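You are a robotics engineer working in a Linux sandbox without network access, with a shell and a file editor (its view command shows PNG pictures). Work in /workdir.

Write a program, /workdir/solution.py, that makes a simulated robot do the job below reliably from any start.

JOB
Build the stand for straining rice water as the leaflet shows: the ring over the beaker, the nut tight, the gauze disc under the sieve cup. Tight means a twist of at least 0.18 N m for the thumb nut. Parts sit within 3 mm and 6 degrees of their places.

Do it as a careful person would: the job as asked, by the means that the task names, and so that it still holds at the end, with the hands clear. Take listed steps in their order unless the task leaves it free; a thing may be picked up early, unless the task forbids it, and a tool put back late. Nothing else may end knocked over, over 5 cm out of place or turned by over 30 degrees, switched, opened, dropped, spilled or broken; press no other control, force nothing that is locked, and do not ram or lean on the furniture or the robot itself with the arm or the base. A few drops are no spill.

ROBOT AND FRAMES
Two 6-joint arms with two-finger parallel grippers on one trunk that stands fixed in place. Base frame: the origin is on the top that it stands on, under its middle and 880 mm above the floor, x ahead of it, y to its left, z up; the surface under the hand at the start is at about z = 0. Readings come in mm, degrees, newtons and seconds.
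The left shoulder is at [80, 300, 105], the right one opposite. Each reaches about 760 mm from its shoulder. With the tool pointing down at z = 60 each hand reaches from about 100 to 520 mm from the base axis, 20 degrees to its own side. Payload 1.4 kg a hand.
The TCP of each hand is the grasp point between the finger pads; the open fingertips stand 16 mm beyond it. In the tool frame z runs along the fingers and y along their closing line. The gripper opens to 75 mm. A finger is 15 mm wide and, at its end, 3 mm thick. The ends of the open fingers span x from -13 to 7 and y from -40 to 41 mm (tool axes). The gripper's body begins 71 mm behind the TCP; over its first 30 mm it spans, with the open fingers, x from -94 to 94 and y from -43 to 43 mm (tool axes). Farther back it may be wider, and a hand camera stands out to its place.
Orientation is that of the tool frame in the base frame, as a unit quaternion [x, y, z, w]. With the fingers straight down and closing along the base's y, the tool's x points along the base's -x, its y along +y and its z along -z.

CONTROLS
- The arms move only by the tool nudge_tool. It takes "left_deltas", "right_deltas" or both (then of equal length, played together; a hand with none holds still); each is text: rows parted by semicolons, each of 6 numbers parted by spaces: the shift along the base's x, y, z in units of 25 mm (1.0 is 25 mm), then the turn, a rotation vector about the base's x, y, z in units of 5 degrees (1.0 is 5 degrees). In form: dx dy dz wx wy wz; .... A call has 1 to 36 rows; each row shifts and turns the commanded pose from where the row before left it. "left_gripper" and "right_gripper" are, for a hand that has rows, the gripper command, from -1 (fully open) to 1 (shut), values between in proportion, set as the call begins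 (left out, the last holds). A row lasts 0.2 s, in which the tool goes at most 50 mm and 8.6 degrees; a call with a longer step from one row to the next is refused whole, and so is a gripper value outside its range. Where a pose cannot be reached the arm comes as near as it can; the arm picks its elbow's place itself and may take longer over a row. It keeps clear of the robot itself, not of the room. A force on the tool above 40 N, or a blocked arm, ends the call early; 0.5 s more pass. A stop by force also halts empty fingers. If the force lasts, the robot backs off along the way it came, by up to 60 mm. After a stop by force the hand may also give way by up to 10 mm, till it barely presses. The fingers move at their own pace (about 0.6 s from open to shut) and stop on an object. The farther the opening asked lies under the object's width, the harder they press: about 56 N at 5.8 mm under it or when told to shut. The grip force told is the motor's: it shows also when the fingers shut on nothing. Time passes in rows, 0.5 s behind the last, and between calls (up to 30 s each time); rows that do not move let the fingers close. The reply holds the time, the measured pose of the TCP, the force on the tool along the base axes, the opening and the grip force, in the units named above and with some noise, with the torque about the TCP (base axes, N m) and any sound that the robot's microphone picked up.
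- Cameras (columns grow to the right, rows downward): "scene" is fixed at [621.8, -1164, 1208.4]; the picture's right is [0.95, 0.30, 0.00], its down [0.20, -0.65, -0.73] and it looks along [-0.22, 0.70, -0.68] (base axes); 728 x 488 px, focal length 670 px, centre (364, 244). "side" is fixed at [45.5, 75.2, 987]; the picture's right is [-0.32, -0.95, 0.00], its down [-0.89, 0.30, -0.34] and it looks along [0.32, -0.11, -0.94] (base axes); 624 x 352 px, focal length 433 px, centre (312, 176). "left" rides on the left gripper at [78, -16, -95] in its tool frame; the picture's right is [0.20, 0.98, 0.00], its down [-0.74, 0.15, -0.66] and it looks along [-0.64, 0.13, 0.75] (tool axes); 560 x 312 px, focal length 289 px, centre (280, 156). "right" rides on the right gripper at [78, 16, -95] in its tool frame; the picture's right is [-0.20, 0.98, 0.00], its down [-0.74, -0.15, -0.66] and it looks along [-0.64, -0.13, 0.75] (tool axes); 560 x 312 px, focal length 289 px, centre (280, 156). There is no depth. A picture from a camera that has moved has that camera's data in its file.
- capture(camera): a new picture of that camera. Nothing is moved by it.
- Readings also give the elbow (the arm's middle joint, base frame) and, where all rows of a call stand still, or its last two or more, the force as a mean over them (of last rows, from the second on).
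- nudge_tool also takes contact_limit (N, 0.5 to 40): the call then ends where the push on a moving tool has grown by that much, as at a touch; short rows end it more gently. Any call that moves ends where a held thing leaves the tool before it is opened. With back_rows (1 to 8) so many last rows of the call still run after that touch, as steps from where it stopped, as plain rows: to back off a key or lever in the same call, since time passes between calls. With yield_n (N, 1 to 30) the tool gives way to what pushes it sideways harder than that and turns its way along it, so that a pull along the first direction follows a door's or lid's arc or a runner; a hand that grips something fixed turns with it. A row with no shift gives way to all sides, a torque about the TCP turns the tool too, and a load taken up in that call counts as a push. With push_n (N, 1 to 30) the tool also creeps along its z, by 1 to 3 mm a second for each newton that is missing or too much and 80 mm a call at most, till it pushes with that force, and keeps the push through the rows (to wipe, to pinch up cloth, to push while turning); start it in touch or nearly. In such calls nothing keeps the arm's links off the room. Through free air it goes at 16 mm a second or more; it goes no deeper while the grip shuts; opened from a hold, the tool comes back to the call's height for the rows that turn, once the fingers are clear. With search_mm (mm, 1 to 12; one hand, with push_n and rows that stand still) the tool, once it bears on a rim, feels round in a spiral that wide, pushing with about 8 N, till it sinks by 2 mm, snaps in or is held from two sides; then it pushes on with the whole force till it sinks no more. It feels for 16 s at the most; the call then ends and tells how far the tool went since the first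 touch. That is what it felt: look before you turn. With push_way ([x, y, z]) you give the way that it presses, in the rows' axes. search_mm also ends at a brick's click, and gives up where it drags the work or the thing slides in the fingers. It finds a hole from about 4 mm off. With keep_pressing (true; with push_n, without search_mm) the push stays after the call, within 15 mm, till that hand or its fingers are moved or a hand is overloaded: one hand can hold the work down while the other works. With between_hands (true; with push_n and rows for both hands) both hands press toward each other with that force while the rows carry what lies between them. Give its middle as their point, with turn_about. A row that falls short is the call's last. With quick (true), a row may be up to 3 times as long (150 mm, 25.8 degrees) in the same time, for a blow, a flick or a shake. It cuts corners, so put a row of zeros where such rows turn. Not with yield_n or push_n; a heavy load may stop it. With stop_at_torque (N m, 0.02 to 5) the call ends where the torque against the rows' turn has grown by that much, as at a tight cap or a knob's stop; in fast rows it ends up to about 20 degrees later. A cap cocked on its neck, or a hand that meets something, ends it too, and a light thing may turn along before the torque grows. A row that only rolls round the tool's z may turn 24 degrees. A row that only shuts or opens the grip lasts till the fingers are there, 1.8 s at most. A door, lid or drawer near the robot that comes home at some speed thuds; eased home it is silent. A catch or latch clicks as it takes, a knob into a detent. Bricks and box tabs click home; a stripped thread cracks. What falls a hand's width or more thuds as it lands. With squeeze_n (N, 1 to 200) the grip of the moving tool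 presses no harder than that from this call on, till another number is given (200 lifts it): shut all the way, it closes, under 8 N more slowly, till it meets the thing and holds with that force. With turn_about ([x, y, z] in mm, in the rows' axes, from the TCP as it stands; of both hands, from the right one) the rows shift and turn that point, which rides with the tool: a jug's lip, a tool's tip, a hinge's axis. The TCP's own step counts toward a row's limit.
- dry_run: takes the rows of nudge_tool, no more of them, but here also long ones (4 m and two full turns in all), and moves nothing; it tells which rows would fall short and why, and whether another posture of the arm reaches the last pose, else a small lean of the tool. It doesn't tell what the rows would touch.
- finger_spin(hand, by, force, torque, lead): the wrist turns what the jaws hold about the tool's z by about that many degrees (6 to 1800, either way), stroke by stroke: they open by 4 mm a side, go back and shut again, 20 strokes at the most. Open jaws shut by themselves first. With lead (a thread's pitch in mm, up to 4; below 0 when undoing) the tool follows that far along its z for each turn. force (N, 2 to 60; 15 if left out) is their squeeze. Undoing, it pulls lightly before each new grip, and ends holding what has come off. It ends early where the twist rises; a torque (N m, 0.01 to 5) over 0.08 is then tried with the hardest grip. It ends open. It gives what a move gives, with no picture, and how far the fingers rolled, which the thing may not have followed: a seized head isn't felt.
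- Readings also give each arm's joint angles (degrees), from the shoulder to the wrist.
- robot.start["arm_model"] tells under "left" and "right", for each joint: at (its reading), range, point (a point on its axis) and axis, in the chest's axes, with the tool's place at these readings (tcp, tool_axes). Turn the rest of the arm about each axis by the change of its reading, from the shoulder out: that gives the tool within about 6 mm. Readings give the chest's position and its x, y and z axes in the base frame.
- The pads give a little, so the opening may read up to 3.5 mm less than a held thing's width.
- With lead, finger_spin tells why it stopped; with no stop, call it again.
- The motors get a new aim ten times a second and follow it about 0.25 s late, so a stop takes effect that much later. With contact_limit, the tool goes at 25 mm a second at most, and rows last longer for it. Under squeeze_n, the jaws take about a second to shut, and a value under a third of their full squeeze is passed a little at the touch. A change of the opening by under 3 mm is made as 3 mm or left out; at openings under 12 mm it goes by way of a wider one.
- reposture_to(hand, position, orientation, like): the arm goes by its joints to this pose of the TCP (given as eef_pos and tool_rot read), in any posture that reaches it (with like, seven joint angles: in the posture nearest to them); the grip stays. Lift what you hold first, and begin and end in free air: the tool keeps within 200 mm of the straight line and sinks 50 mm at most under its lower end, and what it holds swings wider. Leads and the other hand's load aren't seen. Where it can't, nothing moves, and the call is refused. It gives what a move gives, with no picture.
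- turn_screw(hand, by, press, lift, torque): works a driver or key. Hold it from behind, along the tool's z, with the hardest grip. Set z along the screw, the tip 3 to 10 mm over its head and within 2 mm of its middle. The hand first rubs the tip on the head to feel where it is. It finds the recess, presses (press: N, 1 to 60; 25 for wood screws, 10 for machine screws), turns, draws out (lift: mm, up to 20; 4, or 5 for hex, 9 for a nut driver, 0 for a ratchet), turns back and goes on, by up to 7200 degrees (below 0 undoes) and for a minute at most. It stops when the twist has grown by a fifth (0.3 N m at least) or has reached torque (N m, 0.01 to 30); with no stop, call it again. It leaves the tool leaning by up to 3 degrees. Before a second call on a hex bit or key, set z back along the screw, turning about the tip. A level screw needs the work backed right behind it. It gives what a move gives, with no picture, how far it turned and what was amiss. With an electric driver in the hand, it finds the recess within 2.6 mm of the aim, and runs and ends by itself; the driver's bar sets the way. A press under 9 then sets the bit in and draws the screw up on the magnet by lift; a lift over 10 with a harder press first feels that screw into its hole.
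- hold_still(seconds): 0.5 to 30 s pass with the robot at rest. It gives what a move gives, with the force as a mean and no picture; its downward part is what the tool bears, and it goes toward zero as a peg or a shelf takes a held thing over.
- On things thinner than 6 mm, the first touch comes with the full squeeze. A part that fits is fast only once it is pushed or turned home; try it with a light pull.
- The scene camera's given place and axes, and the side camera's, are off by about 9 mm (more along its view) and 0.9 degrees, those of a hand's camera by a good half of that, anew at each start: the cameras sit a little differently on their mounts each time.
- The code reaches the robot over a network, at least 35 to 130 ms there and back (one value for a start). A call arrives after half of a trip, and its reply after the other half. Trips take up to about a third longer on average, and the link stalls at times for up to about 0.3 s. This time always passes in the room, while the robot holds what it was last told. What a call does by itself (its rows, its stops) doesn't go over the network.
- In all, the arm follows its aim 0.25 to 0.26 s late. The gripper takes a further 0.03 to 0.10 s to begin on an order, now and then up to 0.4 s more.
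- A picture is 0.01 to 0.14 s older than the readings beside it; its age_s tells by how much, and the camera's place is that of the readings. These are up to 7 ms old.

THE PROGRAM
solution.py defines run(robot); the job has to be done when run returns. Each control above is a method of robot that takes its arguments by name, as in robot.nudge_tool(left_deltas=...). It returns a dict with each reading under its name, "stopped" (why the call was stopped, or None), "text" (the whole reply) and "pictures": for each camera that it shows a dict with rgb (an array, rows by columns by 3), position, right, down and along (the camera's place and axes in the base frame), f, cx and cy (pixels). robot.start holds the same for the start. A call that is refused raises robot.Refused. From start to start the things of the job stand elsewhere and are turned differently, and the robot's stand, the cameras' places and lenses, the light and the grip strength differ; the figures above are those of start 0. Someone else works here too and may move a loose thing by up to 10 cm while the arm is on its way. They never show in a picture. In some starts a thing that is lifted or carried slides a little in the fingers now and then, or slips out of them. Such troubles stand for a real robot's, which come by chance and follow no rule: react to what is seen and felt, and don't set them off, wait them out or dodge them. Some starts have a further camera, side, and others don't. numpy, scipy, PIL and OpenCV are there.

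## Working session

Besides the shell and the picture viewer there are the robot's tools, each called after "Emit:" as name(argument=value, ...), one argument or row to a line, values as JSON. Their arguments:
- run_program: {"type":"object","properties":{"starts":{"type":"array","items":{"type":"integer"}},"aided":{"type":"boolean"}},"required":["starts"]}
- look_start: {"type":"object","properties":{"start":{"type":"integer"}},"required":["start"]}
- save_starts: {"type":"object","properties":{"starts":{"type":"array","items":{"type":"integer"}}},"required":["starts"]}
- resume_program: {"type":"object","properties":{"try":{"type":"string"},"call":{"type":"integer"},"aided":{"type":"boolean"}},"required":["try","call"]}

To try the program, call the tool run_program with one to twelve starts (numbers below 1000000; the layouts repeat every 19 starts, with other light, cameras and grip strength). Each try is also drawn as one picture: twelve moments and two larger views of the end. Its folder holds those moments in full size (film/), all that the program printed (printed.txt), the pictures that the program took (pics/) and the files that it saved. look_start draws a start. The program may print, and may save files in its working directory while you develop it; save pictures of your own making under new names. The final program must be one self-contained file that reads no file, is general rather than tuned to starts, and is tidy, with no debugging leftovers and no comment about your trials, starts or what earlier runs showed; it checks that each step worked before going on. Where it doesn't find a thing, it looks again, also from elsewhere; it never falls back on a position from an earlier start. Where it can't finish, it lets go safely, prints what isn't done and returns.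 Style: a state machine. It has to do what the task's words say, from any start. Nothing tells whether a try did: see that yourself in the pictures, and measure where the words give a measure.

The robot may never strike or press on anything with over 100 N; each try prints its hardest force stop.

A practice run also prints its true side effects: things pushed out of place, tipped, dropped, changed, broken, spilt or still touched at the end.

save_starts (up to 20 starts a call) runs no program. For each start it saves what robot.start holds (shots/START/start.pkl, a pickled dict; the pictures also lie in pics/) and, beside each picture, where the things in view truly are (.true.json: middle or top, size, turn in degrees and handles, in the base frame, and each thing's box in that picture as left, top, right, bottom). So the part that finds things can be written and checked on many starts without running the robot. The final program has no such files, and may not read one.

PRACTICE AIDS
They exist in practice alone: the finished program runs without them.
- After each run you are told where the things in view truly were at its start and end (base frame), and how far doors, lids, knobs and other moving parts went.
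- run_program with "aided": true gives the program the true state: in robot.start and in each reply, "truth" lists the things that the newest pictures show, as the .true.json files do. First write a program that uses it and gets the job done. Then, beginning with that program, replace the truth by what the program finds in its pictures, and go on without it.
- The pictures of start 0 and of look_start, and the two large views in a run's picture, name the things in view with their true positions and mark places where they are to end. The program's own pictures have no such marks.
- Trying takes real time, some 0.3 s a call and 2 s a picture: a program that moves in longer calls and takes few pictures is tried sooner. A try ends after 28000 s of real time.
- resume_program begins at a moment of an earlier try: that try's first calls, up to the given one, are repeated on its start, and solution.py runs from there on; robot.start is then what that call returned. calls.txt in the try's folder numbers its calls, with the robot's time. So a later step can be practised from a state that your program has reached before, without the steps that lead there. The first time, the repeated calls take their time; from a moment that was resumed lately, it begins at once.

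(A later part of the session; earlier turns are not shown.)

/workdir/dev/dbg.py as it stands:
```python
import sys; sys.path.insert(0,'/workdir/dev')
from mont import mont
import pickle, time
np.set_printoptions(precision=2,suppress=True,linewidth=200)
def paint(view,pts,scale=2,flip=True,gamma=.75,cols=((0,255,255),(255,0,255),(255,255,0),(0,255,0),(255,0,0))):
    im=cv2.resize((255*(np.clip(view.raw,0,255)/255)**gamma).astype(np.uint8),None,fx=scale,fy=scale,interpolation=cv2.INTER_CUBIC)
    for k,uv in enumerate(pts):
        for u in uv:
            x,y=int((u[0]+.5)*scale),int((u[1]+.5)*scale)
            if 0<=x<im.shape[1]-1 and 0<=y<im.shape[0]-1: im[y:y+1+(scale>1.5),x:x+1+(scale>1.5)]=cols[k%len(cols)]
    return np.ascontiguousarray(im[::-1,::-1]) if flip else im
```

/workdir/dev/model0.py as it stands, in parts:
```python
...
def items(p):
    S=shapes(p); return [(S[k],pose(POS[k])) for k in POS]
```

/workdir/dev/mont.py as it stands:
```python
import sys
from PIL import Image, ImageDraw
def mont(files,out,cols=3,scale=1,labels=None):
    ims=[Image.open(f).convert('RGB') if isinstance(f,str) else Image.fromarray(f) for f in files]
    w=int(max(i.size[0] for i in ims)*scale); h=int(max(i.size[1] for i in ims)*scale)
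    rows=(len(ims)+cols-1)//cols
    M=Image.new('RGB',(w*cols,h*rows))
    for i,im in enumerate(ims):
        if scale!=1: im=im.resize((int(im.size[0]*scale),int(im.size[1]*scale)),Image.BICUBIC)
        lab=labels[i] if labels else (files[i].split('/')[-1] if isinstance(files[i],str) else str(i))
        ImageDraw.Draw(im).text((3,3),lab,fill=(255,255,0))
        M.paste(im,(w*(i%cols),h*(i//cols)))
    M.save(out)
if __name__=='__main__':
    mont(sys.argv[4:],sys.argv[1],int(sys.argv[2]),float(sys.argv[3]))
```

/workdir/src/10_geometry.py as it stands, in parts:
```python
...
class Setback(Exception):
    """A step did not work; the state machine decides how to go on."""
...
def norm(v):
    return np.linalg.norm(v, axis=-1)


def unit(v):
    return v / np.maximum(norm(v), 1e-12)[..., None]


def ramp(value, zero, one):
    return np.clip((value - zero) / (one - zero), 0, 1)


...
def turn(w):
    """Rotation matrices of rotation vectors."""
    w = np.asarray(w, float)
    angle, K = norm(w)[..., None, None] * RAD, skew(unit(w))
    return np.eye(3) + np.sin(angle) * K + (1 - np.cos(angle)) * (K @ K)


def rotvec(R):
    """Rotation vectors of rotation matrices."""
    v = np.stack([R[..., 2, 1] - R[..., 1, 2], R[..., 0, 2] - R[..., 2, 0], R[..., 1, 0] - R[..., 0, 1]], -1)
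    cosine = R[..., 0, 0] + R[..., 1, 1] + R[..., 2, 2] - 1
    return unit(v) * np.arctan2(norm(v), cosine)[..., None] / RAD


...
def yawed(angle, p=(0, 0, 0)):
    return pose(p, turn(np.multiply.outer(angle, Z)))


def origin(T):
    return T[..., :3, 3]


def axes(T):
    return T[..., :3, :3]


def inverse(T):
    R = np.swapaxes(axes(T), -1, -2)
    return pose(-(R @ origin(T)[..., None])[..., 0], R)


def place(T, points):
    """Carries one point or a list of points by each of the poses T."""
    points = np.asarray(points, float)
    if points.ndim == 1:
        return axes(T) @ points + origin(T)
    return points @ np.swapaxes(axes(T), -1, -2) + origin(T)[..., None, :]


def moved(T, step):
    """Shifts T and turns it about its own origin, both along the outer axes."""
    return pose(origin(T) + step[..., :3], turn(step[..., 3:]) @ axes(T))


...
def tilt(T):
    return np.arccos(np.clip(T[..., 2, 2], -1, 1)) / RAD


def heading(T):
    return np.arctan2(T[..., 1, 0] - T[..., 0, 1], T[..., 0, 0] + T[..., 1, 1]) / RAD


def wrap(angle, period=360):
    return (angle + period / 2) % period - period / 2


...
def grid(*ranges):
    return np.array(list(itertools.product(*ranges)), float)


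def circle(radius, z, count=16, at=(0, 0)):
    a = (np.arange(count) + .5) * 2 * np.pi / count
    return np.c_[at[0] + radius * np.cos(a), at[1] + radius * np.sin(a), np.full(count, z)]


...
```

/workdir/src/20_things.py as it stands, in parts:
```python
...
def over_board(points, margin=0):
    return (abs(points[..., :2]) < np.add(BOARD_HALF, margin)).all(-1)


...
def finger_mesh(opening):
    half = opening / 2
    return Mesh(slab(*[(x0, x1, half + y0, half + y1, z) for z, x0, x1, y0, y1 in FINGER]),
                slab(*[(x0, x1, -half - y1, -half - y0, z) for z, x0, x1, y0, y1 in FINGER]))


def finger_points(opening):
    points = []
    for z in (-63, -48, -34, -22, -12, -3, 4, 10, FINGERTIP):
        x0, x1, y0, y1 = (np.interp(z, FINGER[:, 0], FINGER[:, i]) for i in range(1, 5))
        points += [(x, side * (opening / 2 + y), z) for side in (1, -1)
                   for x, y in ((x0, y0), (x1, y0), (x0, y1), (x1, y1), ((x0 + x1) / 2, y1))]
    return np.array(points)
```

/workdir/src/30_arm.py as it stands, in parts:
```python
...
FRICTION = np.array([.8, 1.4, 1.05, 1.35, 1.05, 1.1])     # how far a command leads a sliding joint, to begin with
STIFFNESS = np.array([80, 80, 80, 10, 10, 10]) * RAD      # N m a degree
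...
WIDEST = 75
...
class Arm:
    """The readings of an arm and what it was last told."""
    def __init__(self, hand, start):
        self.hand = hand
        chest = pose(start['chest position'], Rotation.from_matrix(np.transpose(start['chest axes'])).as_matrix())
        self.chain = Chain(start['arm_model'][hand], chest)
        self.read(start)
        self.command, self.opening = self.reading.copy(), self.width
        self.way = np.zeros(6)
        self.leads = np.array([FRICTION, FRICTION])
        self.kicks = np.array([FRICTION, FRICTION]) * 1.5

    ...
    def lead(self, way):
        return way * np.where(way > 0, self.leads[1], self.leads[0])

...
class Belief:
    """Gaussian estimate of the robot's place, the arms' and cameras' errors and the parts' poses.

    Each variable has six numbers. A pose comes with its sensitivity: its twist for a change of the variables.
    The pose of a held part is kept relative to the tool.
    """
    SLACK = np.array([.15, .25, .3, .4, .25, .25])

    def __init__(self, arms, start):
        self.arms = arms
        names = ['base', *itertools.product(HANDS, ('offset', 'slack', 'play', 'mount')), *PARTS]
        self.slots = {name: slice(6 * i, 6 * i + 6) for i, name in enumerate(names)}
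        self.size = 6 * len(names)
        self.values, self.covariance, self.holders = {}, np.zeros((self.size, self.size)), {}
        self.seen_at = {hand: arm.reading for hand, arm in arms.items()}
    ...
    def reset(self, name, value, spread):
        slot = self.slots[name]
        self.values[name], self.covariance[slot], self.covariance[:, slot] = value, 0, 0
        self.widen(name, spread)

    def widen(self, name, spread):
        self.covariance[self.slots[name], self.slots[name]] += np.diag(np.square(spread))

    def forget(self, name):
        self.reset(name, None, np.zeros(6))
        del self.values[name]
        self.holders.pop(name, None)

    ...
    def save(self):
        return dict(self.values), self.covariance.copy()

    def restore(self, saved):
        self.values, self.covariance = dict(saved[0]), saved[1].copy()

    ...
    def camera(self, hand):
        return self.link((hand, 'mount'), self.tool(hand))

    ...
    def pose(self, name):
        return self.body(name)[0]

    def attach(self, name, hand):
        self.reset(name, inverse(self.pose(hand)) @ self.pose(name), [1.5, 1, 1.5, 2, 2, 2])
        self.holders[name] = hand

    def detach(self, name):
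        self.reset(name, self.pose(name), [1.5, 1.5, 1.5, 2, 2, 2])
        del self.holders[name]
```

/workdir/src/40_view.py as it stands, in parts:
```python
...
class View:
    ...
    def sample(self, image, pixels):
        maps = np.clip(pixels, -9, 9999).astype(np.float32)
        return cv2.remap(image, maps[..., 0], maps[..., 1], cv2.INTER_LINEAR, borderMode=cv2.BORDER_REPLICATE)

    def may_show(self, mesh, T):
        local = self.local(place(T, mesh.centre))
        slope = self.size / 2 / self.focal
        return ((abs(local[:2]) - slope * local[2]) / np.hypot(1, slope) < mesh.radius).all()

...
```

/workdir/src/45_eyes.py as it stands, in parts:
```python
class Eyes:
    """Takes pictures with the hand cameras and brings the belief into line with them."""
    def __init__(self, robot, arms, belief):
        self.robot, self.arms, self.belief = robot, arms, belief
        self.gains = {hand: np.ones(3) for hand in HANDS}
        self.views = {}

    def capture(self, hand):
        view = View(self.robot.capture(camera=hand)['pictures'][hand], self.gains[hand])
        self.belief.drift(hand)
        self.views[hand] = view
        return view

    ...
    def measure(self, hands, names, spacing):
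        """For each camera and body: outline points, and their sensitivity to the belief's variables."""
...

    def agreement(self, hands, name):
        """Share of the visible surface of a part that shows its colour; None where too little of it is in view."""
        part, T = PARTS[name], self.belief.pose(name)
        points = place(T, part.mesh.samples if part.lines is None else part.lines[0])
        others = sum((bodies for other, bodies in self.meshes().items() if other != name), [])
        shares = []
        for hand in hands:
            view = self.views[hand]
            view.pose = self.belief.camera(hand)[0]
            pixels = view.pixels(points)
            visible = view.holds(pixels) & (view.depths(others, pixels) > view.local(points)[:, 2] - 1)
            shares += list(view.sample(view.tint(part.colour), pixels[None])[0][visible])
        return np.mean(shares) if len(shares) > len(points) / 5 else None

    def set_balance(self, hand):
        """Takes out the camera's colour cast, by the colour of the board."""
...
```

View /workdir/v/a.png

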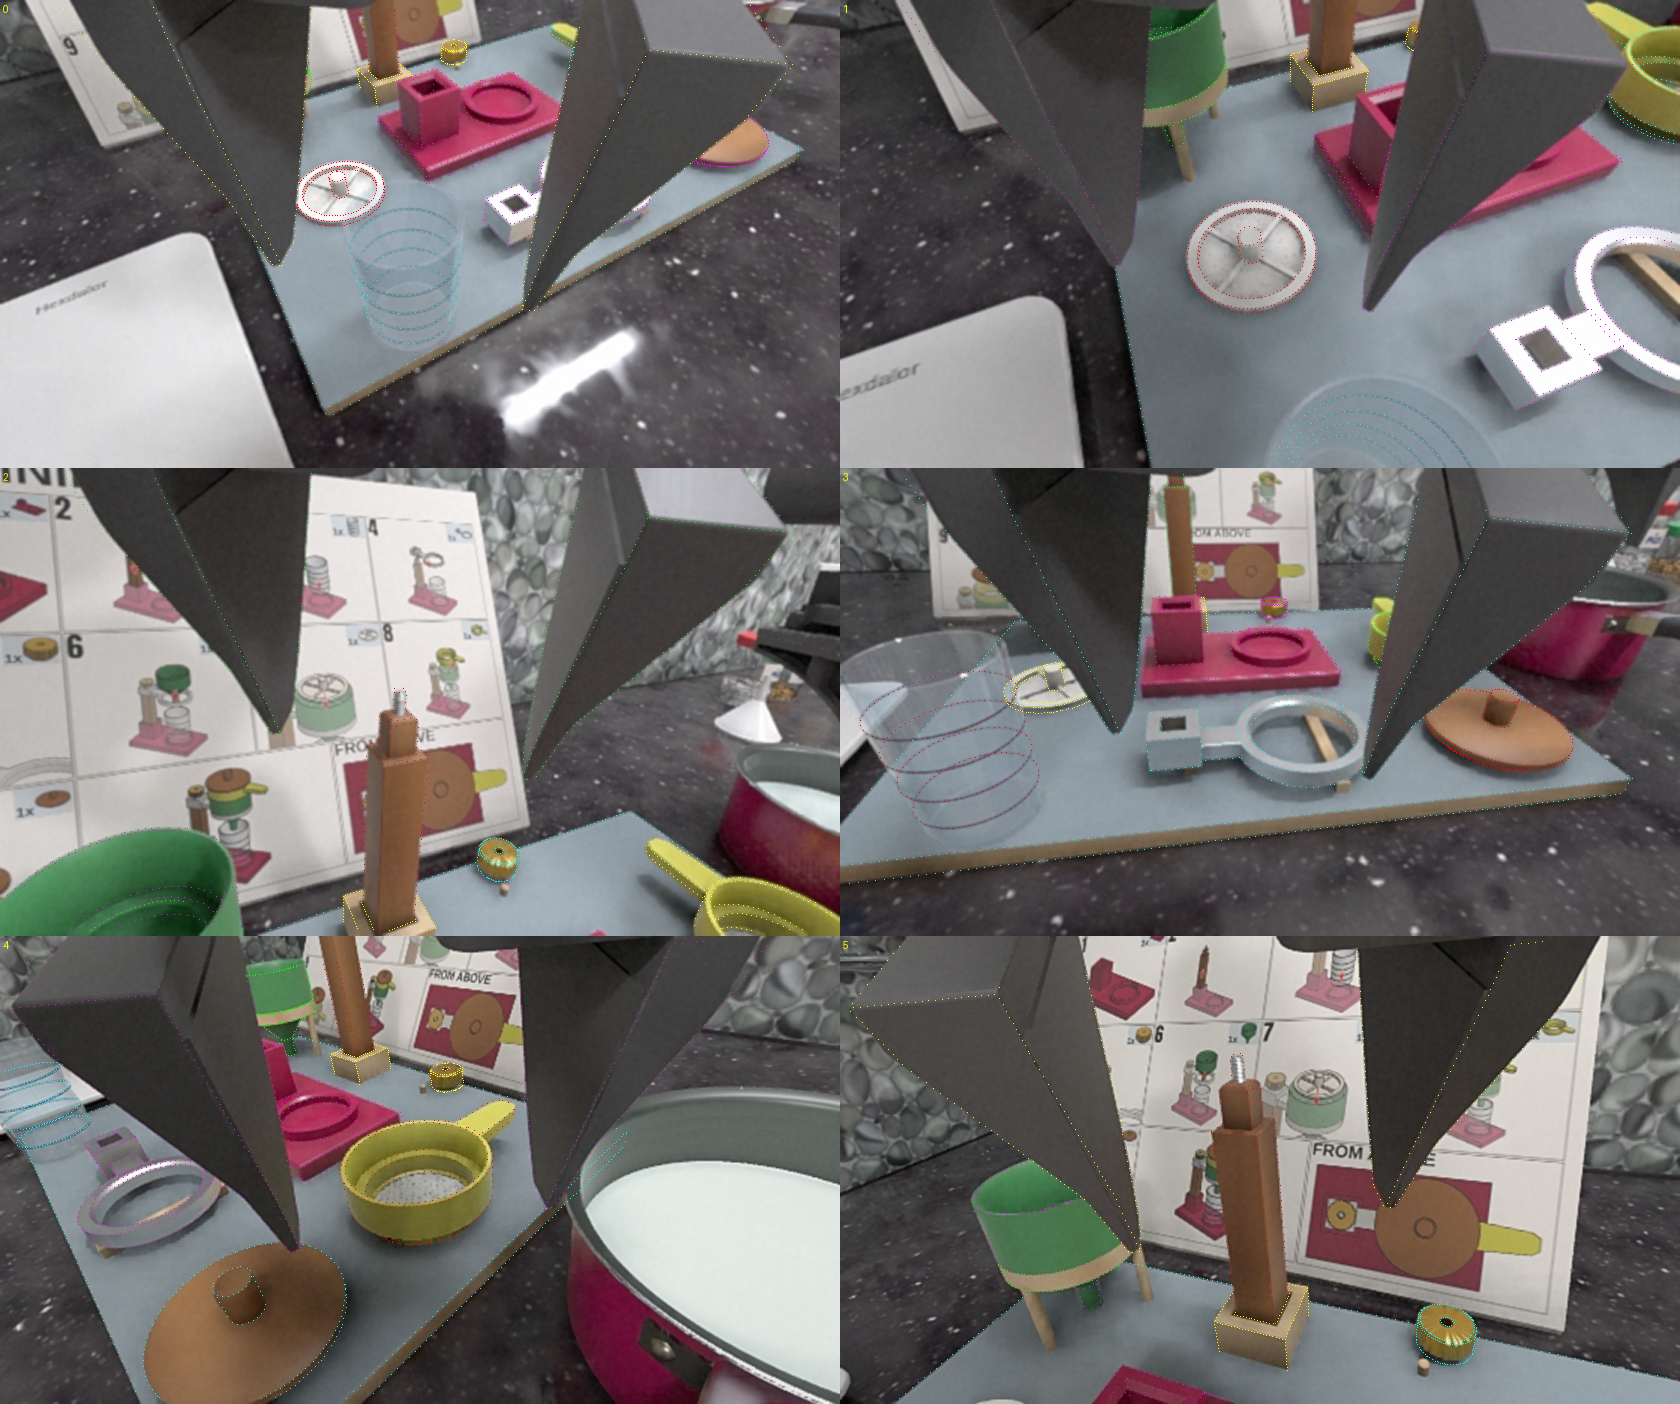

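```bash
cd /workdir && sed -i 's/SLACK = np.array(\[.15, .25, .3, .4, .25, .25\])/SLACK = np.array([.1, .15, .18, .25, .18, .12])/; s/np.array(\[FRICTION, FRICTION\]) \* 1.5/np.array([FRICTION, FRICTION]) * 1.3/' src/30_arm.py && python3 - <<'EOF'
p='/workdir/src/45_eyes.py'; s=open(p).read()
s=s.replace("""        self.views = {}
""","""        self.views = {}
        self.loose = set()
""")
s+='''
    def find_board(self, hand):
        """Finds the board by the colours of its top, the foot and the cone, in the newest picture of a camera."""
        view, belief = self.views[hand], self.belief
        belief.reset('base', pose(), np.zeros(6))
        view.pose = belief.camera(hand)[0]
        boards = grid(range(220, 520, 12), range(-200, 220, 12), [0], range(-30, 31, 10))
        boards = yawed(boards[:, 3], boards[:, :3])
        patches = [('slate', .5, grid((-135, -70, 70, 135), (-195, -90, 90, 195), [BOARD_TOP])),
                   ('slate', -.5, grid((-175, 175), (-140, 0, 140), [0])),
                   ('crimson', 1, place(FIXTURES['foot'].home, FIXTURES['foot'].mesh.samples[:32])),
                   ('green', .5, place(PARTS['cone'].home, PARTS['cone'].mesh.samples[:16])),
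                   ('brown', .3, place(PARTS['post'].home, PARTS['post'].mesh.samples[:16]))]
        scores = 0
        for colour, weight, points in patches:
            pixels = view.pixels(place(boards, points))
            scores += weight * (view.sample(view.tint(colour), pixels) * view.holds(pixels)).mean(1)
        belief.reset('base', inverse(boards[np.argmax(scores)]), [25, 25, 2, .1, .1, 4])
        return scores.max() > .5 and self.fit([hand], list(FIXTURES), 60) > .3

    def guesses(self, hands, name):
        """The poses at which a loose part's colour is best matched, best first."""
        part, meshes = PARTS[name], self.meshes()
        spots = grid(np.arange(-300, 200, 4), np.arange(-280, 300, 4), [0])
        spots[:, 2] = BOARD_TOP * over_board(spots)
        spots[FIXTURES['foot'].bulk[0].distance(place(inverse(FIXTURES['foot'].home), spots)) <= 0, 2] += 14
        maps, likely = [], np.zeros(len(spots), bool)
        for hand in hands:
            view = self.views[hand]
            view.pose = self.belief.camera(hand)[0]
            coarse = grid(range(2, view.size[1], 4), range(2, view.size[0], 4))[:, ::-1]
            depth, tint = np.full(len(coarse), 9999.), view.tint(part.colour)
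            for other, bodies in meshes.items():
                if other not in (name, 'board'):
                    depths = view.depths(bodies, coarse)
                    depth = np.minimum(depth, depths)
                    if other in HANDS or THINGS[other].colour == part.colour:
                        tint = tint * (1 - cv2.dilate(view.enlarge(np.isfinite(depths)), np.ones((5, 5))))
            if part.lines is not None:
                tint = cv2.GaussianBlur(cv2.dilate(tint, np.ones((3, 3))), (0, 0), 1)
            maps.append((view, tint, view.enlarge(depth)))
            pixels = view.pixels(spots + Z * min(part.mesh.centre[2], 30))
            haze = cv2.blur(tint, (int(part.mesh.radius),) * 2)
            likely |= view.holds(pixels) & (view.sample(haze, pixels[None])[0] > .06)
        spots, found = spots[likely], []
        for lie, height in part.rests if len(spots) else ():
            turnable = part.symmetry or abs(lie[2, 2]) < .9
            for yaw in BEARINGS if turnable else [0]:
                T = yawed(yaw) @ pose((0, 0, height), lie)
                T[:2, 3] -= place(T, part.mesh.centre)[:2]
                inner = place(T, part.mesh.samples[:48] if part.lines is None else part.lines[0][::3])
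                ways = unit(circle(1, 0))
                halo = ways * ((place(T, part.mesh.corners) @ ways.T).max(0) + 9)[:, None] + Z * inner[:, 2].mean()
                scores = self.coverage(maps, spots, inner) - .6 * self.coverage(maps, spots, halo)
                for _ in range(2):
                    best = np.argmax(scores)
                    found.append((scores[best], pose(spots[best]) @ T))
                    scores[norm(spots - spots[best]) < 25] = -1
        found.sort(key=lambda guess: -guess[0])
        return [T for score, T in found[:5] if score > .12]

    @staticmethod
    def coverage(maps, spots, points):
        hits, seen = 0, len(points) / 4
        points = spots[:, None] + points
        for view, tint, depth in maps:
            pixels = view.pixels(points)
            visible = view.holds(pixels) & (view.sample(depth, pixels) > view.local(points)[..., 2] - 10)
            hits, seen = hits + (view.sample(tint, pixels) * visible).sum(1), seen + visible.sum(1)
        return hits / seen

    def rate(self, hands, name):
        """Fits a part and tells how sure that is; from 1 on it counts as seen."""
        match, share = self.fit(hands, [name]), self.agreement(hands, name)
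        least = {'pale': (.3, .25), 'line': (.2, .2), 'gold': (.3, .3)}.get(PARTS[name].colour, (.33, .5))
        return 0 if share is None else min(match / least[0], 1.5 * share / least[1]) * min(share / least[1], 1)

    def search(self, hands, name):
        """Looks for a part all over the newest pictures; the belief changes only where it is found."""
        part, belief = PARTS[name], self.belief
        before = best = belief.save()
        top = 1
        trials = [] if part.home is None else [(part.home, [1.5, 1.5, .5, 1, 1, 3], 1.3)]
        for T in self.guesses(hands, name):
            trials.append((T, [4, 4, .4, .4, .4, 8], 1))
            middle = place(T, part.mesh.centre)
            if over_board(middle, part.mesh.radius) and not over_board(middle, -15):
                outward = np.sign(middle) * np.eye(3)[np.argmax(abs(middle[:2]) - BOARD_HALF)]
                leaning = pose((*origin(T)[:2], BOARD_TOP), turn(15 * np.cross(Z, outward)) @ axes(T))
                trials.append((leaning, [6, 6, 5, 8, 8, 8], .9))
        for T, spread, favour in trials:
            belief.restore(before)
            belief.reset(name, T, spread)
            rating = self.rate(hands, name)
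            if rating > 1 and rating * favour > top:
                top, best = rating * favour, belief.save()
        belief.restore(best)
        return best is not before

    def track(self, hands, name, spreads):
        """Follows a known part, trying ever wider spreads; the belief changes only where it is seen."""
        before = self.belief.save()
        for spread in spreads:
            self.belief.widen(name, spread)
            if self.rate(hands, name) > 1:
                return True
            self.belief.restore(before)
        return False

    def look(self, hands, focus=None):
        """Takes pictures and updates the cameras and the loose parts; tells whether the part in focus is seen."""
        belief = self.belief
        for hand in hands:
            self.capture(hand)
            self.fit([hand], [name for name in THINGS if name in belief and name not in self.loose and name != focus])
        seen = False
        for name in [name for name in PARTS if name in belief and (name in self.loose or name == focus)]:
            if name in belief.holders:
                seen = self.track(hands, name, ([.4, .4, .4, .7, .7, .7], [3, 1, 3, 3, 8, 3], [8, 2, 8, 6, 20, 6]))
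            elif name == focus:
                seen = (self.track(hands, name, ([.7, .7, .2, .3, .3, 1], [3, 3, 2, 3, 3, 5]))
                        or self.search(hands, name))
            elif self.agreement(hands, name, .6) is not None:
                self.track(hands, name, ([.3, .3, .1, .1, .1, .5],)) or self.search(hands, name)
        return seen
'''
s=s.replace("def agreement(self, hands, name):","def agreement(self, hands, name, least=.2):").replace("len(points) / 5 else None","least * len(points) else None")
open(p,'w').write(s)
p='/workdir/src/40_view.py'; s=open(p).read()
s=s.replace('''    def may_show(''','''    def enlarge(self, values):
        """Picture of the values of every fourth pixel."""
        return np.float32(values).reshape(self.size[1] // 4, -1).repeat(4, 0).repeat(4, 1)

    def may_show(''')
open(p,'w').write(s)
EOF
cat > src/50_plan.py <<'EOF'


# ---------------------------------------------------------------------------------------------------- planning

@dataclass
class Plan:
    hand: str
    grip: Grip
    hold: object        # the tool in the part's frame
    spin: float         # the part's heading when it is put down


def backed(tools, distance):
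    """Tool poses drawn back from a grasp, half along the fingers and half upward."""
    return pose(origin(tools) + distance * unit(Z - tools[..., :3, 2]), axes(tools))


def raised(T, height):
    return pose(Z * height) @ T


class Planner:
    """Chooses grasps, viewpoints and ways that the arms can reach and that touch nothing."""

    def __init__(self, arms, belief, eyes):
        self.arms, self.belief, self.eyes = arms, belief, eyes
        self.random = np.random.default_rng(0)

    def solve(self, hand, goals, start=None):
        return self.arms[hand].chain.solve(inverse(self.belief.values['base']) @ goals, start)

    def tools(self, hand, joints):
        return self.belief.values['base'] @ self.arms[hand].chain.tool(joints)

    def balls(self, hand, joints, opening, load=True):
        """Centres and radii of spheres that cover an arm, its fingers and what it holds."""
        chain = self.arms[hand].chain
        links = self.belief.values['base'] @ chain.links(joints)
        shoulder, elbow, wrist, side = chain.points[1:5]
        limbs = [(1, np.linspace(shoulder, elbow, 5)[1:], 48), (2, np.linspace(elbow, wrist, 7)[1:], 52),
                 (3, side[None], 44)]
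        points = [finger_points(opening)]
        for name, holder in self.belief.holders.items():
            if load and holder == hand:
                points.append(place(self.belief.values[name], PARTS[name].mesh.samples))
        points = np.vstack(points)
        centres = [place(links[..., i, :, :], middles) for i, middles, _ in limbs]
        centres.append(place(links[..., 5, :, :] @ chain.end, np.vstack([PALM_BALLS[:, :3], points])))
        radii = [np.full(len(middles), radius) for _, middles, radius in limbs] + [PALM_BALLS[:, 3], 0 * points[:, 0]]
        return np.concatenate(centres, -2), np.concatenate(radii)

    def obstacles(self, skip=()):
        solids = [([solid], T) for solid, T in SURROUNDINGS] + [([rod(45, 0, 900)], self.belief.values['base'])]
        solids += [(thing.bulk, self.belief.pose(name)) for name, thing in THINGS.items()
                   if name in self.belief and name not in self.belief.holders and name not in skip]
        return [(bulk, inverse(T)) for bulk, T in solids]

    def clearance(self, hand, opening=None, load=True, skip=(), alone=False):
        """Gives a function that tells how far postures of an arm keep from everything else."""
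        obstacles, other = self.obstacles(skip), OTHER[hand]
        others, sizes = self.balls(other, self.belief.joints(other), self.arms[other].width)
        thin = (sizes > 0) | (np.arange(len(sizes)) % 4 == 0)
        others, sizes = others[thin], np.maximum(sizes[thin], 6)
        opening = self.arms[hand].width if opening is None else opening

        def distance(joints):
            centres, radii = self.balls(hand, joints, opening, load)
            nearest = np.full(centres.shape[:-1], np.inf)
            for bulk, T in obstacles:
                local = centres @ axes(T).T + origin(T)
                for solid in bulk:
                    nearest = np.minimum(nearest, solid.distance(local))
            if not alone:
                squares = (centres ** 2).sum(-1)[..., None] - 2 * centres @ others.T + (others ** 2).sum(-1)
                nearest = np.minimum(nearest, (np.sqrt(np.maximum(squares, 0)) - sizes).min(-1) - 8)
            return (nearest - radii).min(-1)
        return distance

    def route(self, hand, goal):
        """Postures from the present one to the goal, between which the joints can move evenly."""
        chain, start, distance = self.arms[hand].chain, self.belief.joints(hand), self.clearance(hand)
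        ends = np.array([start, goal])
        tips, room = origin(chain.tool(ends)), distance(ends)
        lever = np.array([7, 7, 6, 4, 3.5, 2])

        def free(corners, wanted):
            path = np.vstack([np.linspace(a, b, int(norm((b - a) * lever) / 14) + 2)
                              for a, b in zip(corners, corners[1:])])
            needed = (room - 1 + .2 * norm(origin(chain.tool(path))[:, None] - tips)).min(1)
            return (distance(path) >= np.minimum(needed, wanted)).all()

        def detour(near):
            size = self.random.uniform(.15, 1)
            joints = near + size * (self.random.normal(size=6) * [14, 14, 18, 20, 12, 12] + [0, -18, 5, -5, 0, 0])
            return np.clip(joints, chain.low + 6, chain.high - 6)

        ways = [[detour(start + self.random.uniform(.1, .9) * (goal - start))] for _ in range(150)]
        ways += [[detour(start), detour(goal)] for _ in range(250)]
        ways = [ends] + sorted((np.array([start, *way, goal]) for way in ways),
                               key=lambda corners: norm(np.diff(corners, axis=0) * lever).sum())
        for wanted in (25, 12):
            for corners in ways:
                if (distance(corners[1:-1]) >= wanted).all() and free(corners, wanted):
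                    return corners
        raise Setback(f'no free way for the {hand} arm')

    def strain(self, hand, stations, opening, skip=()):
        """Cost of holding the tool at each row of poses (stations, options); infinite where that cannot be."""
        joints, margins = self.solve(hand, stations)
        margin, cost = margins.min(0), np.full(stations.shape[1], np.inf)
        fit = np.flatnonzero(margin > 4)
        if len(fit):
            room = self.clearance(hand, opening, False, skip, True)(joints[:, fit]).min(0)
            cost[fit] = np.where(room > 0, ramp(margin[fit], 14, 4) ** 2 + ramp(room, 5, 0) ** 2 / 2, np.inf)
            cost[fit] += (abs(joints[0, fit, 5]) / 120) ** 2 / 2 + (abs(joints[0, fit, 4] - 90) / 60) ** 2 / 2
        return cost

    def grasps(self, name, goal, free_spin=False, rise=None):
        """Ways to take a part from where it is and put it at the goal, best first."""
        part, now, plans = PARTS[name], self.belief.pose(name), []
        period = 0 if free_spin else part.symmetry
        for grip, hand in itertools.product(part.grips, HANDS):
            bearing, pitch = grid(grip.bearings, grip.pitches).T
            holds = pose(place(yawed(bearing, grip.axis), grip.point), aim(bearing, pitch))
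            holds = holds @ pose((.5, 0, grip.bite - FINGERTIP))
            picks, puts = now @ holds, goal @ holds
            taking = self.strain(hand, np.array([picks, backed(picks, 45), raised(picks, part.draw)]), grip.opening)
            putting = self.strain(hand, np.array([puts, backed(puts, 30), raised(puts, rise or part.clear)]),
                                  min(grip.opening, grip.width + 16), [name])
            spin = bearing - bearing[:, None]
            alike = (pitch == pitch[:, None]) & (spin % (period or 1) == 0)
            swing = abs(wrap(heading(goal) + spin - heading(now)))
            costs = np.where(alike, taking[:, None] + putting + pitch / 50 + swing / 400 + grip.cost, np.inf)
            for i in np.argsort(costs.min(1))[:4]:
                j = np.argmin(costs[i])
                if np.isfinite(costs[i, j]):
                    plans.append((costs[i, j], Plan(hand, grip, holds[i], heading(goal) + spin[i, j])))
        return [plan for _, plan in sorted(plans, key=lambda entry: entry[0])]

    def viewpoint(self, hand, targets, distances, hidden=(), across=None, tried=()):
        """A posture whose camera sees the target points, if possible at right angles to the bearing across."""
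        belief, view = self.belief, self.eyes.views[hand]
        bearing, pitch, reach = grid(range(-135, 136, 15), range(-25, 56, 10), distances).T
        cameras = pose(R=aim(bearing, pitch)) @ belief.values[hand, 'mount']
        sights = axes(cameras) @ unit(np.array([0, -.15, 1]))
        cameras = pose(targets.mean(0) - reach[:, None] * sights, axes(cameras))
        tools = cameras @ inverse(belief.values[hand, 'mount'])
        joints, margin = self.solve(hand, tools)
        fit = np.flatnonzero((margin > 5) & (origin(tools)[:, 2] > 85))
        room = self.clearance(hand, WIDEST)(joints[fit])
        fit, room = fit[room > 22], room[room > 22]
        scores = -reach[fit] / 500 - ramp(room, 45, 22) * .2 - abs(sights[fit, 2] + .5) * .4
        if across is not None:
            scores -= (unit(sights[fit, :2]) @ unit(across[:2])) ** 2 * .6
        for eye in tried:
            scores -= ramp(norm(origin(cameras[fit]) - eye), 120, 0)
        bodies = sum((bodies for name, bodies in self.eyes.meshes().items() if name not in (hand, *hidden)), [])
        best, top, kept = None, -np.inf, view.pose
        for k in np.argsort(-scores)[:40]:
            view.pose = cameras[fit[k]]
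            pixels = view.pixels(targets)
            depths = view.depths(bodies + [(finger_mesh(WIDEST), tools[fit[k]])], pixels)
            score = scores[k] + 1.5 * (view.holds(pixels, 15) & (depths > view.local(targets)[:, 2])).mean()
            if score > top:
                best, top = joints[fit[k]], score
        view.pose = kept
        return best
EOF
cat > src/60_move.py <<'EOF'


# ------------------------------------------------------------------------------------------------------ motion

def eased(count):
    """Shares of a way that start and end gently."""
    return (1 - np.cos(np.arange(1, count + 1) / count * np.pi)) / 2


class Mover:
    """Moves the arms in joint space, leading each joint by its friction."""
    SUBSETS = np.array(list(itertools.product((0, 1), repeat=6)))
    SCATTER = np.array([.08, .12, .3, .12, .08, .12])       # of the smallest step of each joint
    REST = .55                                              # share of the lead that keeps a joint still

    def __init__(self, robot, arms, belief, planner):
        self.robot, self.arms, self.belief, self.planner = robot, arms, belief, planner

    def read(self, reply):
        for arm in self.arms.values():
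            arm.read(reply)

    def anchor(self, hand, T=None):
        """Sets the commanded pose anew, in the base frame; by default to where the tool is."""
        arm = self.arms[hand]
        T = arm.pose if T is None else T
        self.read(self.robot.reposture_to(hand=hand, position=origin(T).tolist(),
                                          orientation=Rotation.from_matrix(axes(T)).as_quat().tolist()))
        arm.command = arm.chain.solve(T, arm.reading)[0]
        arm.way = np.sign(arm.command - arm.reading)

    def send(self, hand, commands, **options):
        arm = self.arms[hand]
        rows = arm.rows(commands)
        for first in range(0, len(rows), 36):
            texts, ends = zip(*rows[first:first + 36])
            reply = self.robot.nudge_tool(**{hand + '_deltas': '; '.join(texts)}, **options)
            arm.command = ends[-1]
            self.read(reply)
            if reply['stopped']:
                self.anchor(hand)
                raise Setback(f'the {hand} arm stopped: {reply["stopped"]}')

    def holding_still(self, hand, share=REST):
        arm = self.arms[hand]
        return self.belief.joints(hand) - self.belief.bias(hand) + share * arm.lead(arm.way)

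    def jaws(self, hand, opening, squeeze=None):
        """Opens the fingers so far, or shuts them with that squeeze, with the arm's joints at rest."""
        options = {hand + '_gripper': float(1 - 2 * opening / WIDEST)}
        if squeeze:
            options['squeeze_n'] = squeeze
        if abs(self.holding_still(hand) - self.arms[hand].command).max() > 1.5:
            self.send(hand, [self.holding_still(hand)] * 2)
        self.send(hand, [self.arms[hand].command], **options)
        self.arms[hand].opening = opening

    def follow(self, hand, path, free=True, **options):
        """Goes along true postures; in free air it learns the joints' friction from where they end."""
        arm, bias = self.arms[hand], self.belief.bias(hand)
        anchor = turning = self.belief.joints(hand)
        commands = []
        for i, joints in enumerate(path):
            ahead = path[min(i + 1, len(path) - 1)] - anchor
            way = np.where(abs(ahead) > .12, np.sign(ahead), arm.way)
            turning, arm.way = np.where(way != arm.way, anchor, turning), way
            anchor = np.where((joints - anchor) * way > 0, joints, anchor)
            commands.append(anchor - bias + arm.lead(way))
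        self.send(hand, commands, **options)
        lags = (arm.command + bias - self.belief.joints(hand)) * arm.way
        if free and abs(lags).max() > 5:
            self.anchor(hand)
            raise Setback(f'the {hand} arm is held up')
        for j in np.flatnonzero(free & (abs(anchor - turning) > 1.5)):
            side = int(arm.way[j] > 0)
            arm.leads[side, j] += .3 * (np.clip(lags[j], .2 * FRICTION[j], 2 * FRICTION[j]) - arm.leads[side, j])

    def travel(self, hand, goal, pace=24):
        """Goes to a posture by a free way, at about that many mm a row."""
        corners = self.planner.route(hand, goal)
        lengths = np.r_[0, np.cumsum(norm(np.diff(corners, axis=0) * [6, 6, 5, 4, 4, 4]))]
        marks = eased(int(lengths[-1] / pace) + 3) * lengths[-1]
        self.follow(hand, np.array([np.interp(marks, lengths, column) for column in corners.T]).T)

    def reach(self, hand, goal, pace=24):
        joints, margin = self.planner.solve(hand, goal)
        if margin < 2:
            raise Setback(f'out of the {hand} arm\'s reach')
        self.travel(hand, joints, pace)

    def line(self, hand, goal, pace=6, free=True):
        """Moves the tool straight to a pose."""
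        tool = self.belief.pose(hand)
        step = gap(tool, goal)
        shares = eased(int(max(norm(step[:3]), 3 * norm(step[3:])) / pace) + 3)
        path, margins = self.planner.solve(hand, moved(tool, np.outer(shares, step)), self.belief.joints(hand))
        if margins.min() < min(margins[0], 1):
            raise Setback(f'out of the {hand} arm\'s reach')
        self.follow(hand, path, free)

    def jacobian(self, hand, point):
        """Shift of a point that rides with the tool, and the tool's turn, for one degree of each joint."""
        base = self.belief.values['base']
        J = self.arms[hand].chain.jacobian(self.belief.joints(hand), place(inverse(base), point))[1]
        return np.vstack([axes(base) @ J[:3], axes(base) @ J[3:]])

    def trim(self, hand, goal, key, tolerance, rounds=10):
        """Brings the tool to a pose by small steps of the fewest joints; key is the tool's point that counts."""
        arm = self.arms[hand]
        for _ in range(rounds):
            tool, before = self.belief.pose(hand), self.belief.joints(hand)
            miss = np.r_[place(goal, key) - place(tool, key), gap(tool, goal)[3:]] / tolerance
            if abs(miss).max() < 1:
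                return True
            J = self.jacobian(hand, place(tool, key)) / np.array(tolerance)[:, None] * self.SUBSETS[:, None]
            Jt = np.swapaxes(J, 1, 2)
            steps = np.linalg.solve(Jt @ J + .1 * np.eye(6), (Jt @ miss)[..., None])[..., 0]
            scatter = (norm(Jt) * (self.SCATTER + .2 * np.minimum(abs(steps), 1))) ** 2
            costs = norm((J @ steps[..., None])[..., 0] - miss) ** 2 + .5 * scatter.sum(1)
            step = steps[1 + np.argmin(costs[1:])]
            active, large = abs(step) > .02, abs(step) > .7
            arm.way = np.where(active, np.sign(step), arm.way)
            side, here = (arm.way > 0).astype(int), before - self.belief.bias(hand)
            rest = here + self.REST * arm.lead(arm.way)
            slide = here + step + arm.lead(arm.way)
            kick = np.where(active, here + arm.way * arm.kicks[side, range(6)] + 2 * step, rest)
            commands = [np.where(large, slide, rest), np.where(large, slide, kick), np.where(large, slide, rest + step)]
            self.send(hand, commands + [rest + step] * large.any())
            short = (before + step - self.belief.joints(hand)) * arm.way
            for j in np.flatnonzero(active & ~large):
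                change = np.clip(short[j], -.4, .3) + .12 * (short[j] > .7 * abs(step[j]))
                arm.kicks[side[j], j] = np.clip(arm.kicks[side[j], j] + change, .6 * FRICTION[j], 2.4 * FRICTION[j])
        return False

    def arc(self, hand, point):
        """How a point moves for each mm that the shoulder joint alone lowers it."""
        shift = self.jacobian(hand, point)[:3, 1]
        return shift / -shift[2]

    def dip(self, hand, point, depth):
        """Lowers a point by the shoulder joint alone, so that the other joints' friction keeps its way exact."""
        arm = self.arms[hand]
        step = np.eye(6)[1] * -depth / self.jacobian(hand, point)[2, 1]
        arm.way = np.where(step, np.sign(step), arm.way)
        start = self.holding_still(hand, np.where(step, 1, self.REST))
        self.send(hand, start + np.outer(np.linspace(0, 1, int(depth) + 2), step))

    def press(self, hand, point, force, wiggle=0):
        """Pushes straight down at a point for a moment, if asked with a sideways force that circles."""
        arm = self.arms[hand]
        J = self.jacobian(hand, point)[:3]
        forces = np.outer([.35, .7, 1, 1], -force * Z)
        if wiggle:
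            forces = np.vstack([forces, np.tile(circle(wiggle, -force, 6), (2, 1)), forces[-1]])
        sinking = np.linalg.lstsq(self.jacobian(hand, point), np.r_[-Z, 0, 0, 0], rcond=None)[0]
        arm.way = np.sign(sinking)
        start = self.holding_still(hand, ramp(abs(sinking), 0, .05))
        self.send(hand, start + forces @ J / RAD / 1000 / STIFFNESS)
        self.send(hand, [self.holding_still(hand, .3)] * 2)
EOF
cat > src/70_job.py <<'EOF'


# --------------------------------------------------------------------------------------------------------- job

class Job:
    """The state machine. Each state is a method that returns the next state, or None at the end."""

    def __init__(self, robot):
        self.robot = robot
        self.arms = {hand: Arm(hand, robot.start) for hand in HANDS}
        self.belief = Belief(self.arms, robot.start)
        self.eyes = Eyes(robot, self.arms, self.belief)
        self.planner = Planner(self.arms, self.belief, self.eyes)
        self.mover = Mover(robot, self.arms, self.belief, self.planner)
        self.todo, self.plan, self.setbacks = list(PARTS), None, 0
        self.eyes.loose = set(PARTS)

    def run(self):
        state = self.survey
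        while state:
            try:
                state = state()
            except (Setback, self.robot.Refused) as trouble:
                print(f'{self.name}: {trouble}')
                state = self.recover

    @property
    def name(self):
        return self.todo[0]

    def goal(self, spin=None):
        """Where the present part belongs."""
        part = PARTS[self.name]
        base = self.belief.pose(part.base)
        seat = base @ pose(part.seat)
        if part.base == 'post':
            seat = seat @ yawed(wrap(heading(base), 90) - heading(base))
        spin = HEADINGS.get(self.name, 0) if spin is None else spin
        return seat if self.name == 'ring' else seat @ yawed(spin - heading(seat))

    def park(self, hand):
        side = 1 if hand == 'left' else -1
        joints = self.arms[hand].chain.solve(pose((230, 300 * side, 200), aim(-20 * side, 20)))[0]
        if abs(joints - self.belief.joints(hand)).max() > 5:
            self.mover.travel(hand, joints)

    def survey(self):
        """Looks at the board from both sides, and finds it and the parts."""
        belief, eyes = self.belief, self.eyes
        for hand, side in zip(HANDS, (1, -1)):
            self.mover.anchor(hand, pose((235, 215 * side, 175), aim(-36 * side, 12)))
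        for hand in HANDS:
            eyes.capture(hand)
        if not eyes.find_board('left'):
            return None
        eyes.fit(['right'], list(FIXTURES), 70)
        for hand in HANDS:
            eyes.set_balance(hand)
            eyes.fit([hand], [hand])
        for name in PARTS:
            eyes.search(HANDS, name)
        return self.choose

    def choose(self):
        if self.name not in self.belief:
            return self.seek
        plans = self.planner.grasps(self.name, self.goal())
        if not plans:
            raise Setback('no grasp')
        self.plan = plans[0]
        return self.approach

    def seek(self):
        """Looks for the present part from one place after another."""
        spots = [(-110, 140), (40, 160), (120, -60), (-110, -140), (-220, 130), (20, -150), (-220, -100), (-40, 0)]
        for spot in spots:
            hand = HANDS[int(spot[1] < 0)]
            joints = self.planner.viewpoint(hand, circle(50, 20, 12, spot), (240, 290))
            if joints is not None:
                self.mover.travel(hand, joints)
                self.eyes.look([hand])
                if self.eyes.search([hand], self.name):
                    return self.choose
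        raise Setback('not found')

    def approach(self):
        """Brings the open hand before the part and makes sure that it still lies there."""
        name, plan, belief = self.name, self.plan, self.belief
        self.park(OTHER[plan.hand])
        planned = belief.pose(name)
        self.mover.reach(plan.hand, backed(planned @ plan.hold, 45))
        if not self.eyes.look([plan.hand], name):
            belief.forget(name)
            return self.seek
        change = gap(planned, belief.pose(name))
        return self.choose if norm(change[:3]) > 12 or norm(change[3:]) > 12 else self.grasp

    def grasp(self):
        name, plan, belief, mover = self.name, self.plan, self.belief, self.mover
        hand = plan.hand
        mover.jaws(hand, plan.grip.opening)
        for height, tolerance in ((14, 2), (0, 1.2)):
            goal = backed(belief.pose(name) @ plan.hold, height)
            mover.line(hand, goal)
            mover.trim(hand, goal, (0, 0, 10), [tolerance] * 3 + [1.5] * 3, 6)
            if height and not self.eyes.look([hand], name):
                raise Setback('lost from sight')
        mover.jaws(hand, 0, PARTS[name].squeeze)
        belief.attach(name, hand)
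        if abs(self.arms[hand].width - plan.grip.width) > 5:
            raise Setback('missed')
        return self.lift

    def lift(self):
        name, hand = self.name, self.plan.hand
        self.mover.line(hand, raised(self.belief.pose(hand), PARTS[name].draw), free=False)
        if not self.eyes.look([hand], name):
            raise Setback('not seen in the hand')
        return self.carry

    def tool_for(self, T):
        return T @ inverse(self.belief.values[self.name])

    def carry(self):
        """Brings the part over its place, and the other hand's camera to where it sees that from the side."""
        name, hand, part = self.name, self.plan.hand, PARTS[self.name]
        goal = self.goal(self.plan.spin)
        self.mover.reach(hand, self.tool_for(raised(goal, part.clear)), 16)
        mouth = place(goal, [0, 0, part.entry + 56 * (name == 'cone') - 8 * (name == 'cone')])
        targets = mouth + np.vstack([circle(min(part.mesh.radius, 30), z, 8) for z in (-12, 0, 12, 24)])
        sight = mouth - origin(self.belief.camera(hand)[0])
        joints = self.planner.viewpoint(OTHER[hand], targets, (190, 230, 280), (name, part.base), sight)
        if joints is None:
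            raise Setback('no viewpoint')
        self.mover.travel(OTHER[hand], joints)
        return self.align

    def key(self):
        """The point of the held part that meets its guide first, in the tool's frame."""
        return place(self.belief.values[self.name], [0, 0, 48 * (self.name == 'cone')])

    def align(self):
        name, hand, part, mover = self.name, self.plan.hand, PARTS[self.name], self.mover
        height = part.clear
        for _ in range(9):
            if not self.eyes.look([OTHER[hand], hand], name):
                raise Setback('not seen in the hand')
            tool, key = self.belief.pose(hand), self.key()
            lower = max(part.entry + 4, 35 * (name == 'ring' and height > 35))
            goal = self.tool_for(raised(self.goal(self.plan.spin), lower))
            goal = pose((mover.arc(hand, place(tool, key)) + Z) * -4) @ goal
            miss = place(goal, key) - place(tool, key)
            if height == lower and norm(miss[:2]) < part.slack and abs(miss[2]) < 2 and norm(gap(tool, goal)[3:]) < 2:
                return self.insert
            if height != lower:
                mover.line(hand, goal, 4)
            height = lower
            mover.trim(hand, goal, key, [part.slack / 2] * 2 + [1.3, 1, 1, 1.2])
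        return self.insert

    def insert(self):
        name, hand, part, mover = self.name, self.plan.hand, PARTS[self.name], self.mover
        key, goal = self.key(), self.tool_for(self.goal(self.plan.spin))

        def height():
            return (place(self.belief.pose(hand), key) - place(goal, key))[2]
        mover.dip(hand, place(self.belief.pose(hand), key), height() - part.entry + 3)
        while height() > 2.5:
            before = height()
            mover.line(hand, raised(goal, max(before - 14, -1)), 3, free=False)
            if before - height() < 2:
                break
        mover.press(hand, place(self.belief.pose(hand), key), part.push)
        self.eyes.look([OTHER[hand], hand], name)
        if self.misfit()[2] > 2:
            mover.press(hand, place(self.belief.pose(hand), key), part.push * 1.5, 2.5)
            self.eyes.look([OTHER[hand], hand], name)
        return self.release

    def misfit(self):
        """The step from the present part's place to where it is."""
        return gap(self.goal(self.plan.spin), self.belief.pose(self.name))

    def release(self):
        name, plan = self.name, self.plan
        self.belief.detach(name)
        self.mover.jaws(plan.hand, min(plan.grip.opening, plan.grip.width + 16))
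        self.mover.line(plan.hand, backed(self.belief.pose(plan.hand), 30))
        self.mover.jaws(plan.hand, WIDEST)
        return self.check

    def check(self):
        seen = self.eyes.look([OTHER[self.plan.hand], self.plan.hand], self.name)
        misfit = self.misfit()
        print(self.name, seen, np.round(misfit, 1))
        self.eyes.loose.discard(self.name)
        self.todo.pop(0)
        for hand in HANDS:
            self.park(hand)
        return self.choose if self.todo else None

    def recover(self):
        return None


def run(robot):
    Job(robot).run()
EOF
cat > dev/hook.py <<'EOF'


# ======================= development hook (not part of the final program)
import pickle, time, traceback
np.set_printoptions(precision=2, suppress=True, linewidth=220)
LOG = open('log.txt', 'w') if 'REPLAY' not in globals() else REPLAY
class Recorder:
    def __init__(self, robot):
        self.robot, self.start, self.Refused, self.calls = robot, robot.start, robot.Refused, []
        self.calls.append(('start', {}, robot.start))
    def __getattr__(self, name):
        def call(**kw):
            try: r = getattr(self.robot, name)(**kw)
            except self.Refused as e:
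                self.calls.append((name, kw, str(e))); raise
            slim = dict(r); slim['pictures'] = {k: {a: b for a, b in v.items() if a != 'rgb'} for k, v in (r.get('pictures') or {}).items()}
            self.calls.append((name, kw, slim)); return r
        return call
JOB = []
def say(*a):
    print('%3d' % (len(JOB[0].robot.calls) - 1), *a, file=LOG)
def wrap_method(cls, name, after):
    old = getattr(cls, name)
    def new(self, *a, **k):
        n = len(JOB[0].robot.calls); out = old(self, *a, **k); after(self, out, len(JOB[0].robot.calls) - n, *a, **k); return out
    new.__name__ = name; setattr(cls, name, new)
def p6(T): return np.r_[origin(T), rotvec(axes(T))]
def state_hook(name):
    old = getattr(Job, name)
    def new(self):
        say('==', name, self.todo[:1]); return old(self)
    new.__name__ = name; setattr(Job, name, new)
import inspect
for _n in STATES if 'STATES' in globals() else 'survey choose seek approach grasp lift carry align insert release check recover screw tighten finish set_down review'.split():
    if hasattr(Job, _n): state_hook(_n)
def after_look(self, out, n, hands, focus=None):
    j = JOB[0]; s = ''
    if focus and focus in self.belief:
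        s = 'at %s' % p6(self.belief.pose(focus))
        if focus in self.belief.holders and j.plan and j.todo and focus == j.name: s += ' misfit %s slip %s' % (j.misfit(), p6(j.plan.hold @ self.belief.values[focus]) if False else gap(inverse(j.plan.hold), self.belief.values[focus]))
    say('look', ''.join(h[0] for h in hands), focus, out, s, '|', ' '.join(RATES)); RATES.clear()
    if 'on_look' in globals(): on_look(self, hands, focus)
RATES = []
wrap_method(Eyes, 'look', after_look)
def after_fit(self, out, n, hands, names, *a): RATES.append('%s=%.2f' % (names[0] if len(names) == 1 else 'fix', out))
wrap_method(Eyes, 'fit', after_fit)
def after_rate(self, out, n, hands, name): RATES[-1] += '(%.1f)' % out
wrap_method(Eyes, 'rate', after_rate)
def after_search(self, out, n, hands, name):
    say('search', name, out, p6(self.belief.pose(name)) if name in self.belief else '', '|', ' '.join(RATES)); RATES.clear()
wrap_method(Eyes, 'search', after_search)
def after_trim(self, out, n, hand, goal, key, tol, *a):
    T = self.belief.pose(hand); say('trim', out, n, np.r_[place(T, key) - place(goal, key), gap(goal, T)[3:]])
wrap_method(Mover, 'trim', after_trim)
def after_line(self, out, n, hand, goal, *a, **k): say('line', hand[0], 'off', gap(goal, self.belief.pose(hand)), 'F', self.arms[hand].wrench, 'w', self.arms[hand].width)
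wrap_method(Mover, 'line', after_line)
def after_push(self, out, n, hand, *a, **k):
    j = JOB[0]; say('dip/press', a[1:], j.misfit() if j.name in self.belief else '')
wrap_method(Mover, 'dip', after_push); wrap_method(Mover, 'press', after_push)
def after_jaws(self, out, n, hand, *a): say('jaws', hand[0], a, self.arms[hand].width)
wrap_method(Mover, 'jaws', after_jaws)
def after_grasps(self, out, n, *a, **k):
    say('grasps', len(out), [(p.hand, round(float(tilt(p.hold @ pose(R=np.diag([-1, 1, -1.]))))), round(float(np.arctan2(p.hold[1, 2], p.hold[0, 2]) / RAD)), round(float(p.spin))) for p in out[:3]])
wrap_method(Planner, 'grasps', after_grasps)
def after_route(self, out, n, hand, goal): say('route', hand[0], len(out), 'to', origin(self.tools(hand, goal)), goal.round())
wrap_method(Planner, 'route', after_route)
def run(robot):
    rec = Recorder(robot); job = Job(rec); JOB[:] = [job]
    try:
        if 'setup' in globals(): setup(job)
        job.run()
    except Exception:
        print(traceback.format_exc()[-1500:])
    finally:
        if 'REPLAY' not in globals():
            pickle.dump(rec.calls, open('calls.pkl', 'wb')); LOG.close()
EOF
cat > build.py <<'EOF'
import glob,sys
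src=''.join(open(f).read() for f in sorted(glob.glob('/workdir/src/*.py')))
if 'final' not in sys.argv:
    src+=open('/workdir/dev/hook.py').read()
    for f in sys.argv[1:]: src+='\n'+open(f).read()
open('/workdir/solution.py','w').write(src); compile(src,'solution.py','exec'); print(len(src.splitlines()),'lines')
EOF
cat > dev/replay.py <<'EOF'
"""replay.py RUNDIR [call numbers to draw ...]: replays the recorded replies through the run's own (or with 'new', the present) code"""
import sys,glob,os
args=sys.argv[1:]; RUN=args[0]; REPLAY=open('/tmp/replay.txt','w')
if 'new' in args:
    for _f in sorted(glob.glob('/workdir/src/*.py'))+['/workdir/dev/hook.py']: exec(compile(open(_f).read(),_f,'exec'))
else: exec(compile(open(RUN+'/solution.py').read(),RUN+'/solution.py','exec'))
exec(open('/workdir/dev/dbg.py').read())
from PIL import Image
WANT=[int(a) for a in args[1:] if a.isdigit()]; IMS=[]; LABS=[]
class Done(BaseException): pass
class Player:
    class Refused(Exception): pass
    def __init__(s): s.calls=pickle.load(open(RUN+'/calls.pkl','rb')); s.start=s.calls[0][2]; s.i=0
    def __getattr__(s,name):
        def call(**kw):
            s.i+=1
            if s.i>=len(s.calls) or (WANT and s.i>max(WANT)+1): raise Done
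            n,k,r=s.calls[s.i]
            if n!=name: print('diverged at',s.i,n,name); raise Done
            if isinstance(r,str): raise s.Refused(r)
            r=dict(r); r['pictures']={c:dict(p,rgb=np.array(Image.open('%s/pics/%03d_%s.png'%(RUN,s.i,c)).convert('RGB'))) for c,p in r['pictures'].items()}
            return r
        return call
P=Player()
def on_look(eyes,hands,focus):
    if any(P.i-len(hands)<w<=P.i for w in WANT):
        for h in hands:
            names=[n for n in THINGS if n in eyes.belief]+list(HANDS)
            IMS.append(paint(eyes.views[h],[t[1][0] for t in eyes.measure([h],names,4)],1.6)); LABS.append('%d %s %s'%(P.i,h,focus))
for a in args:
    if a.endswith('.py'): exec(open(a).read())
try: run(P)
except Done: pass
REPLAY.close()
if IMS: mont(IMS,'/workdir/v/a.png',2,1,LABS)
EOF
python3 build.py
```

```text
1584 lines
```

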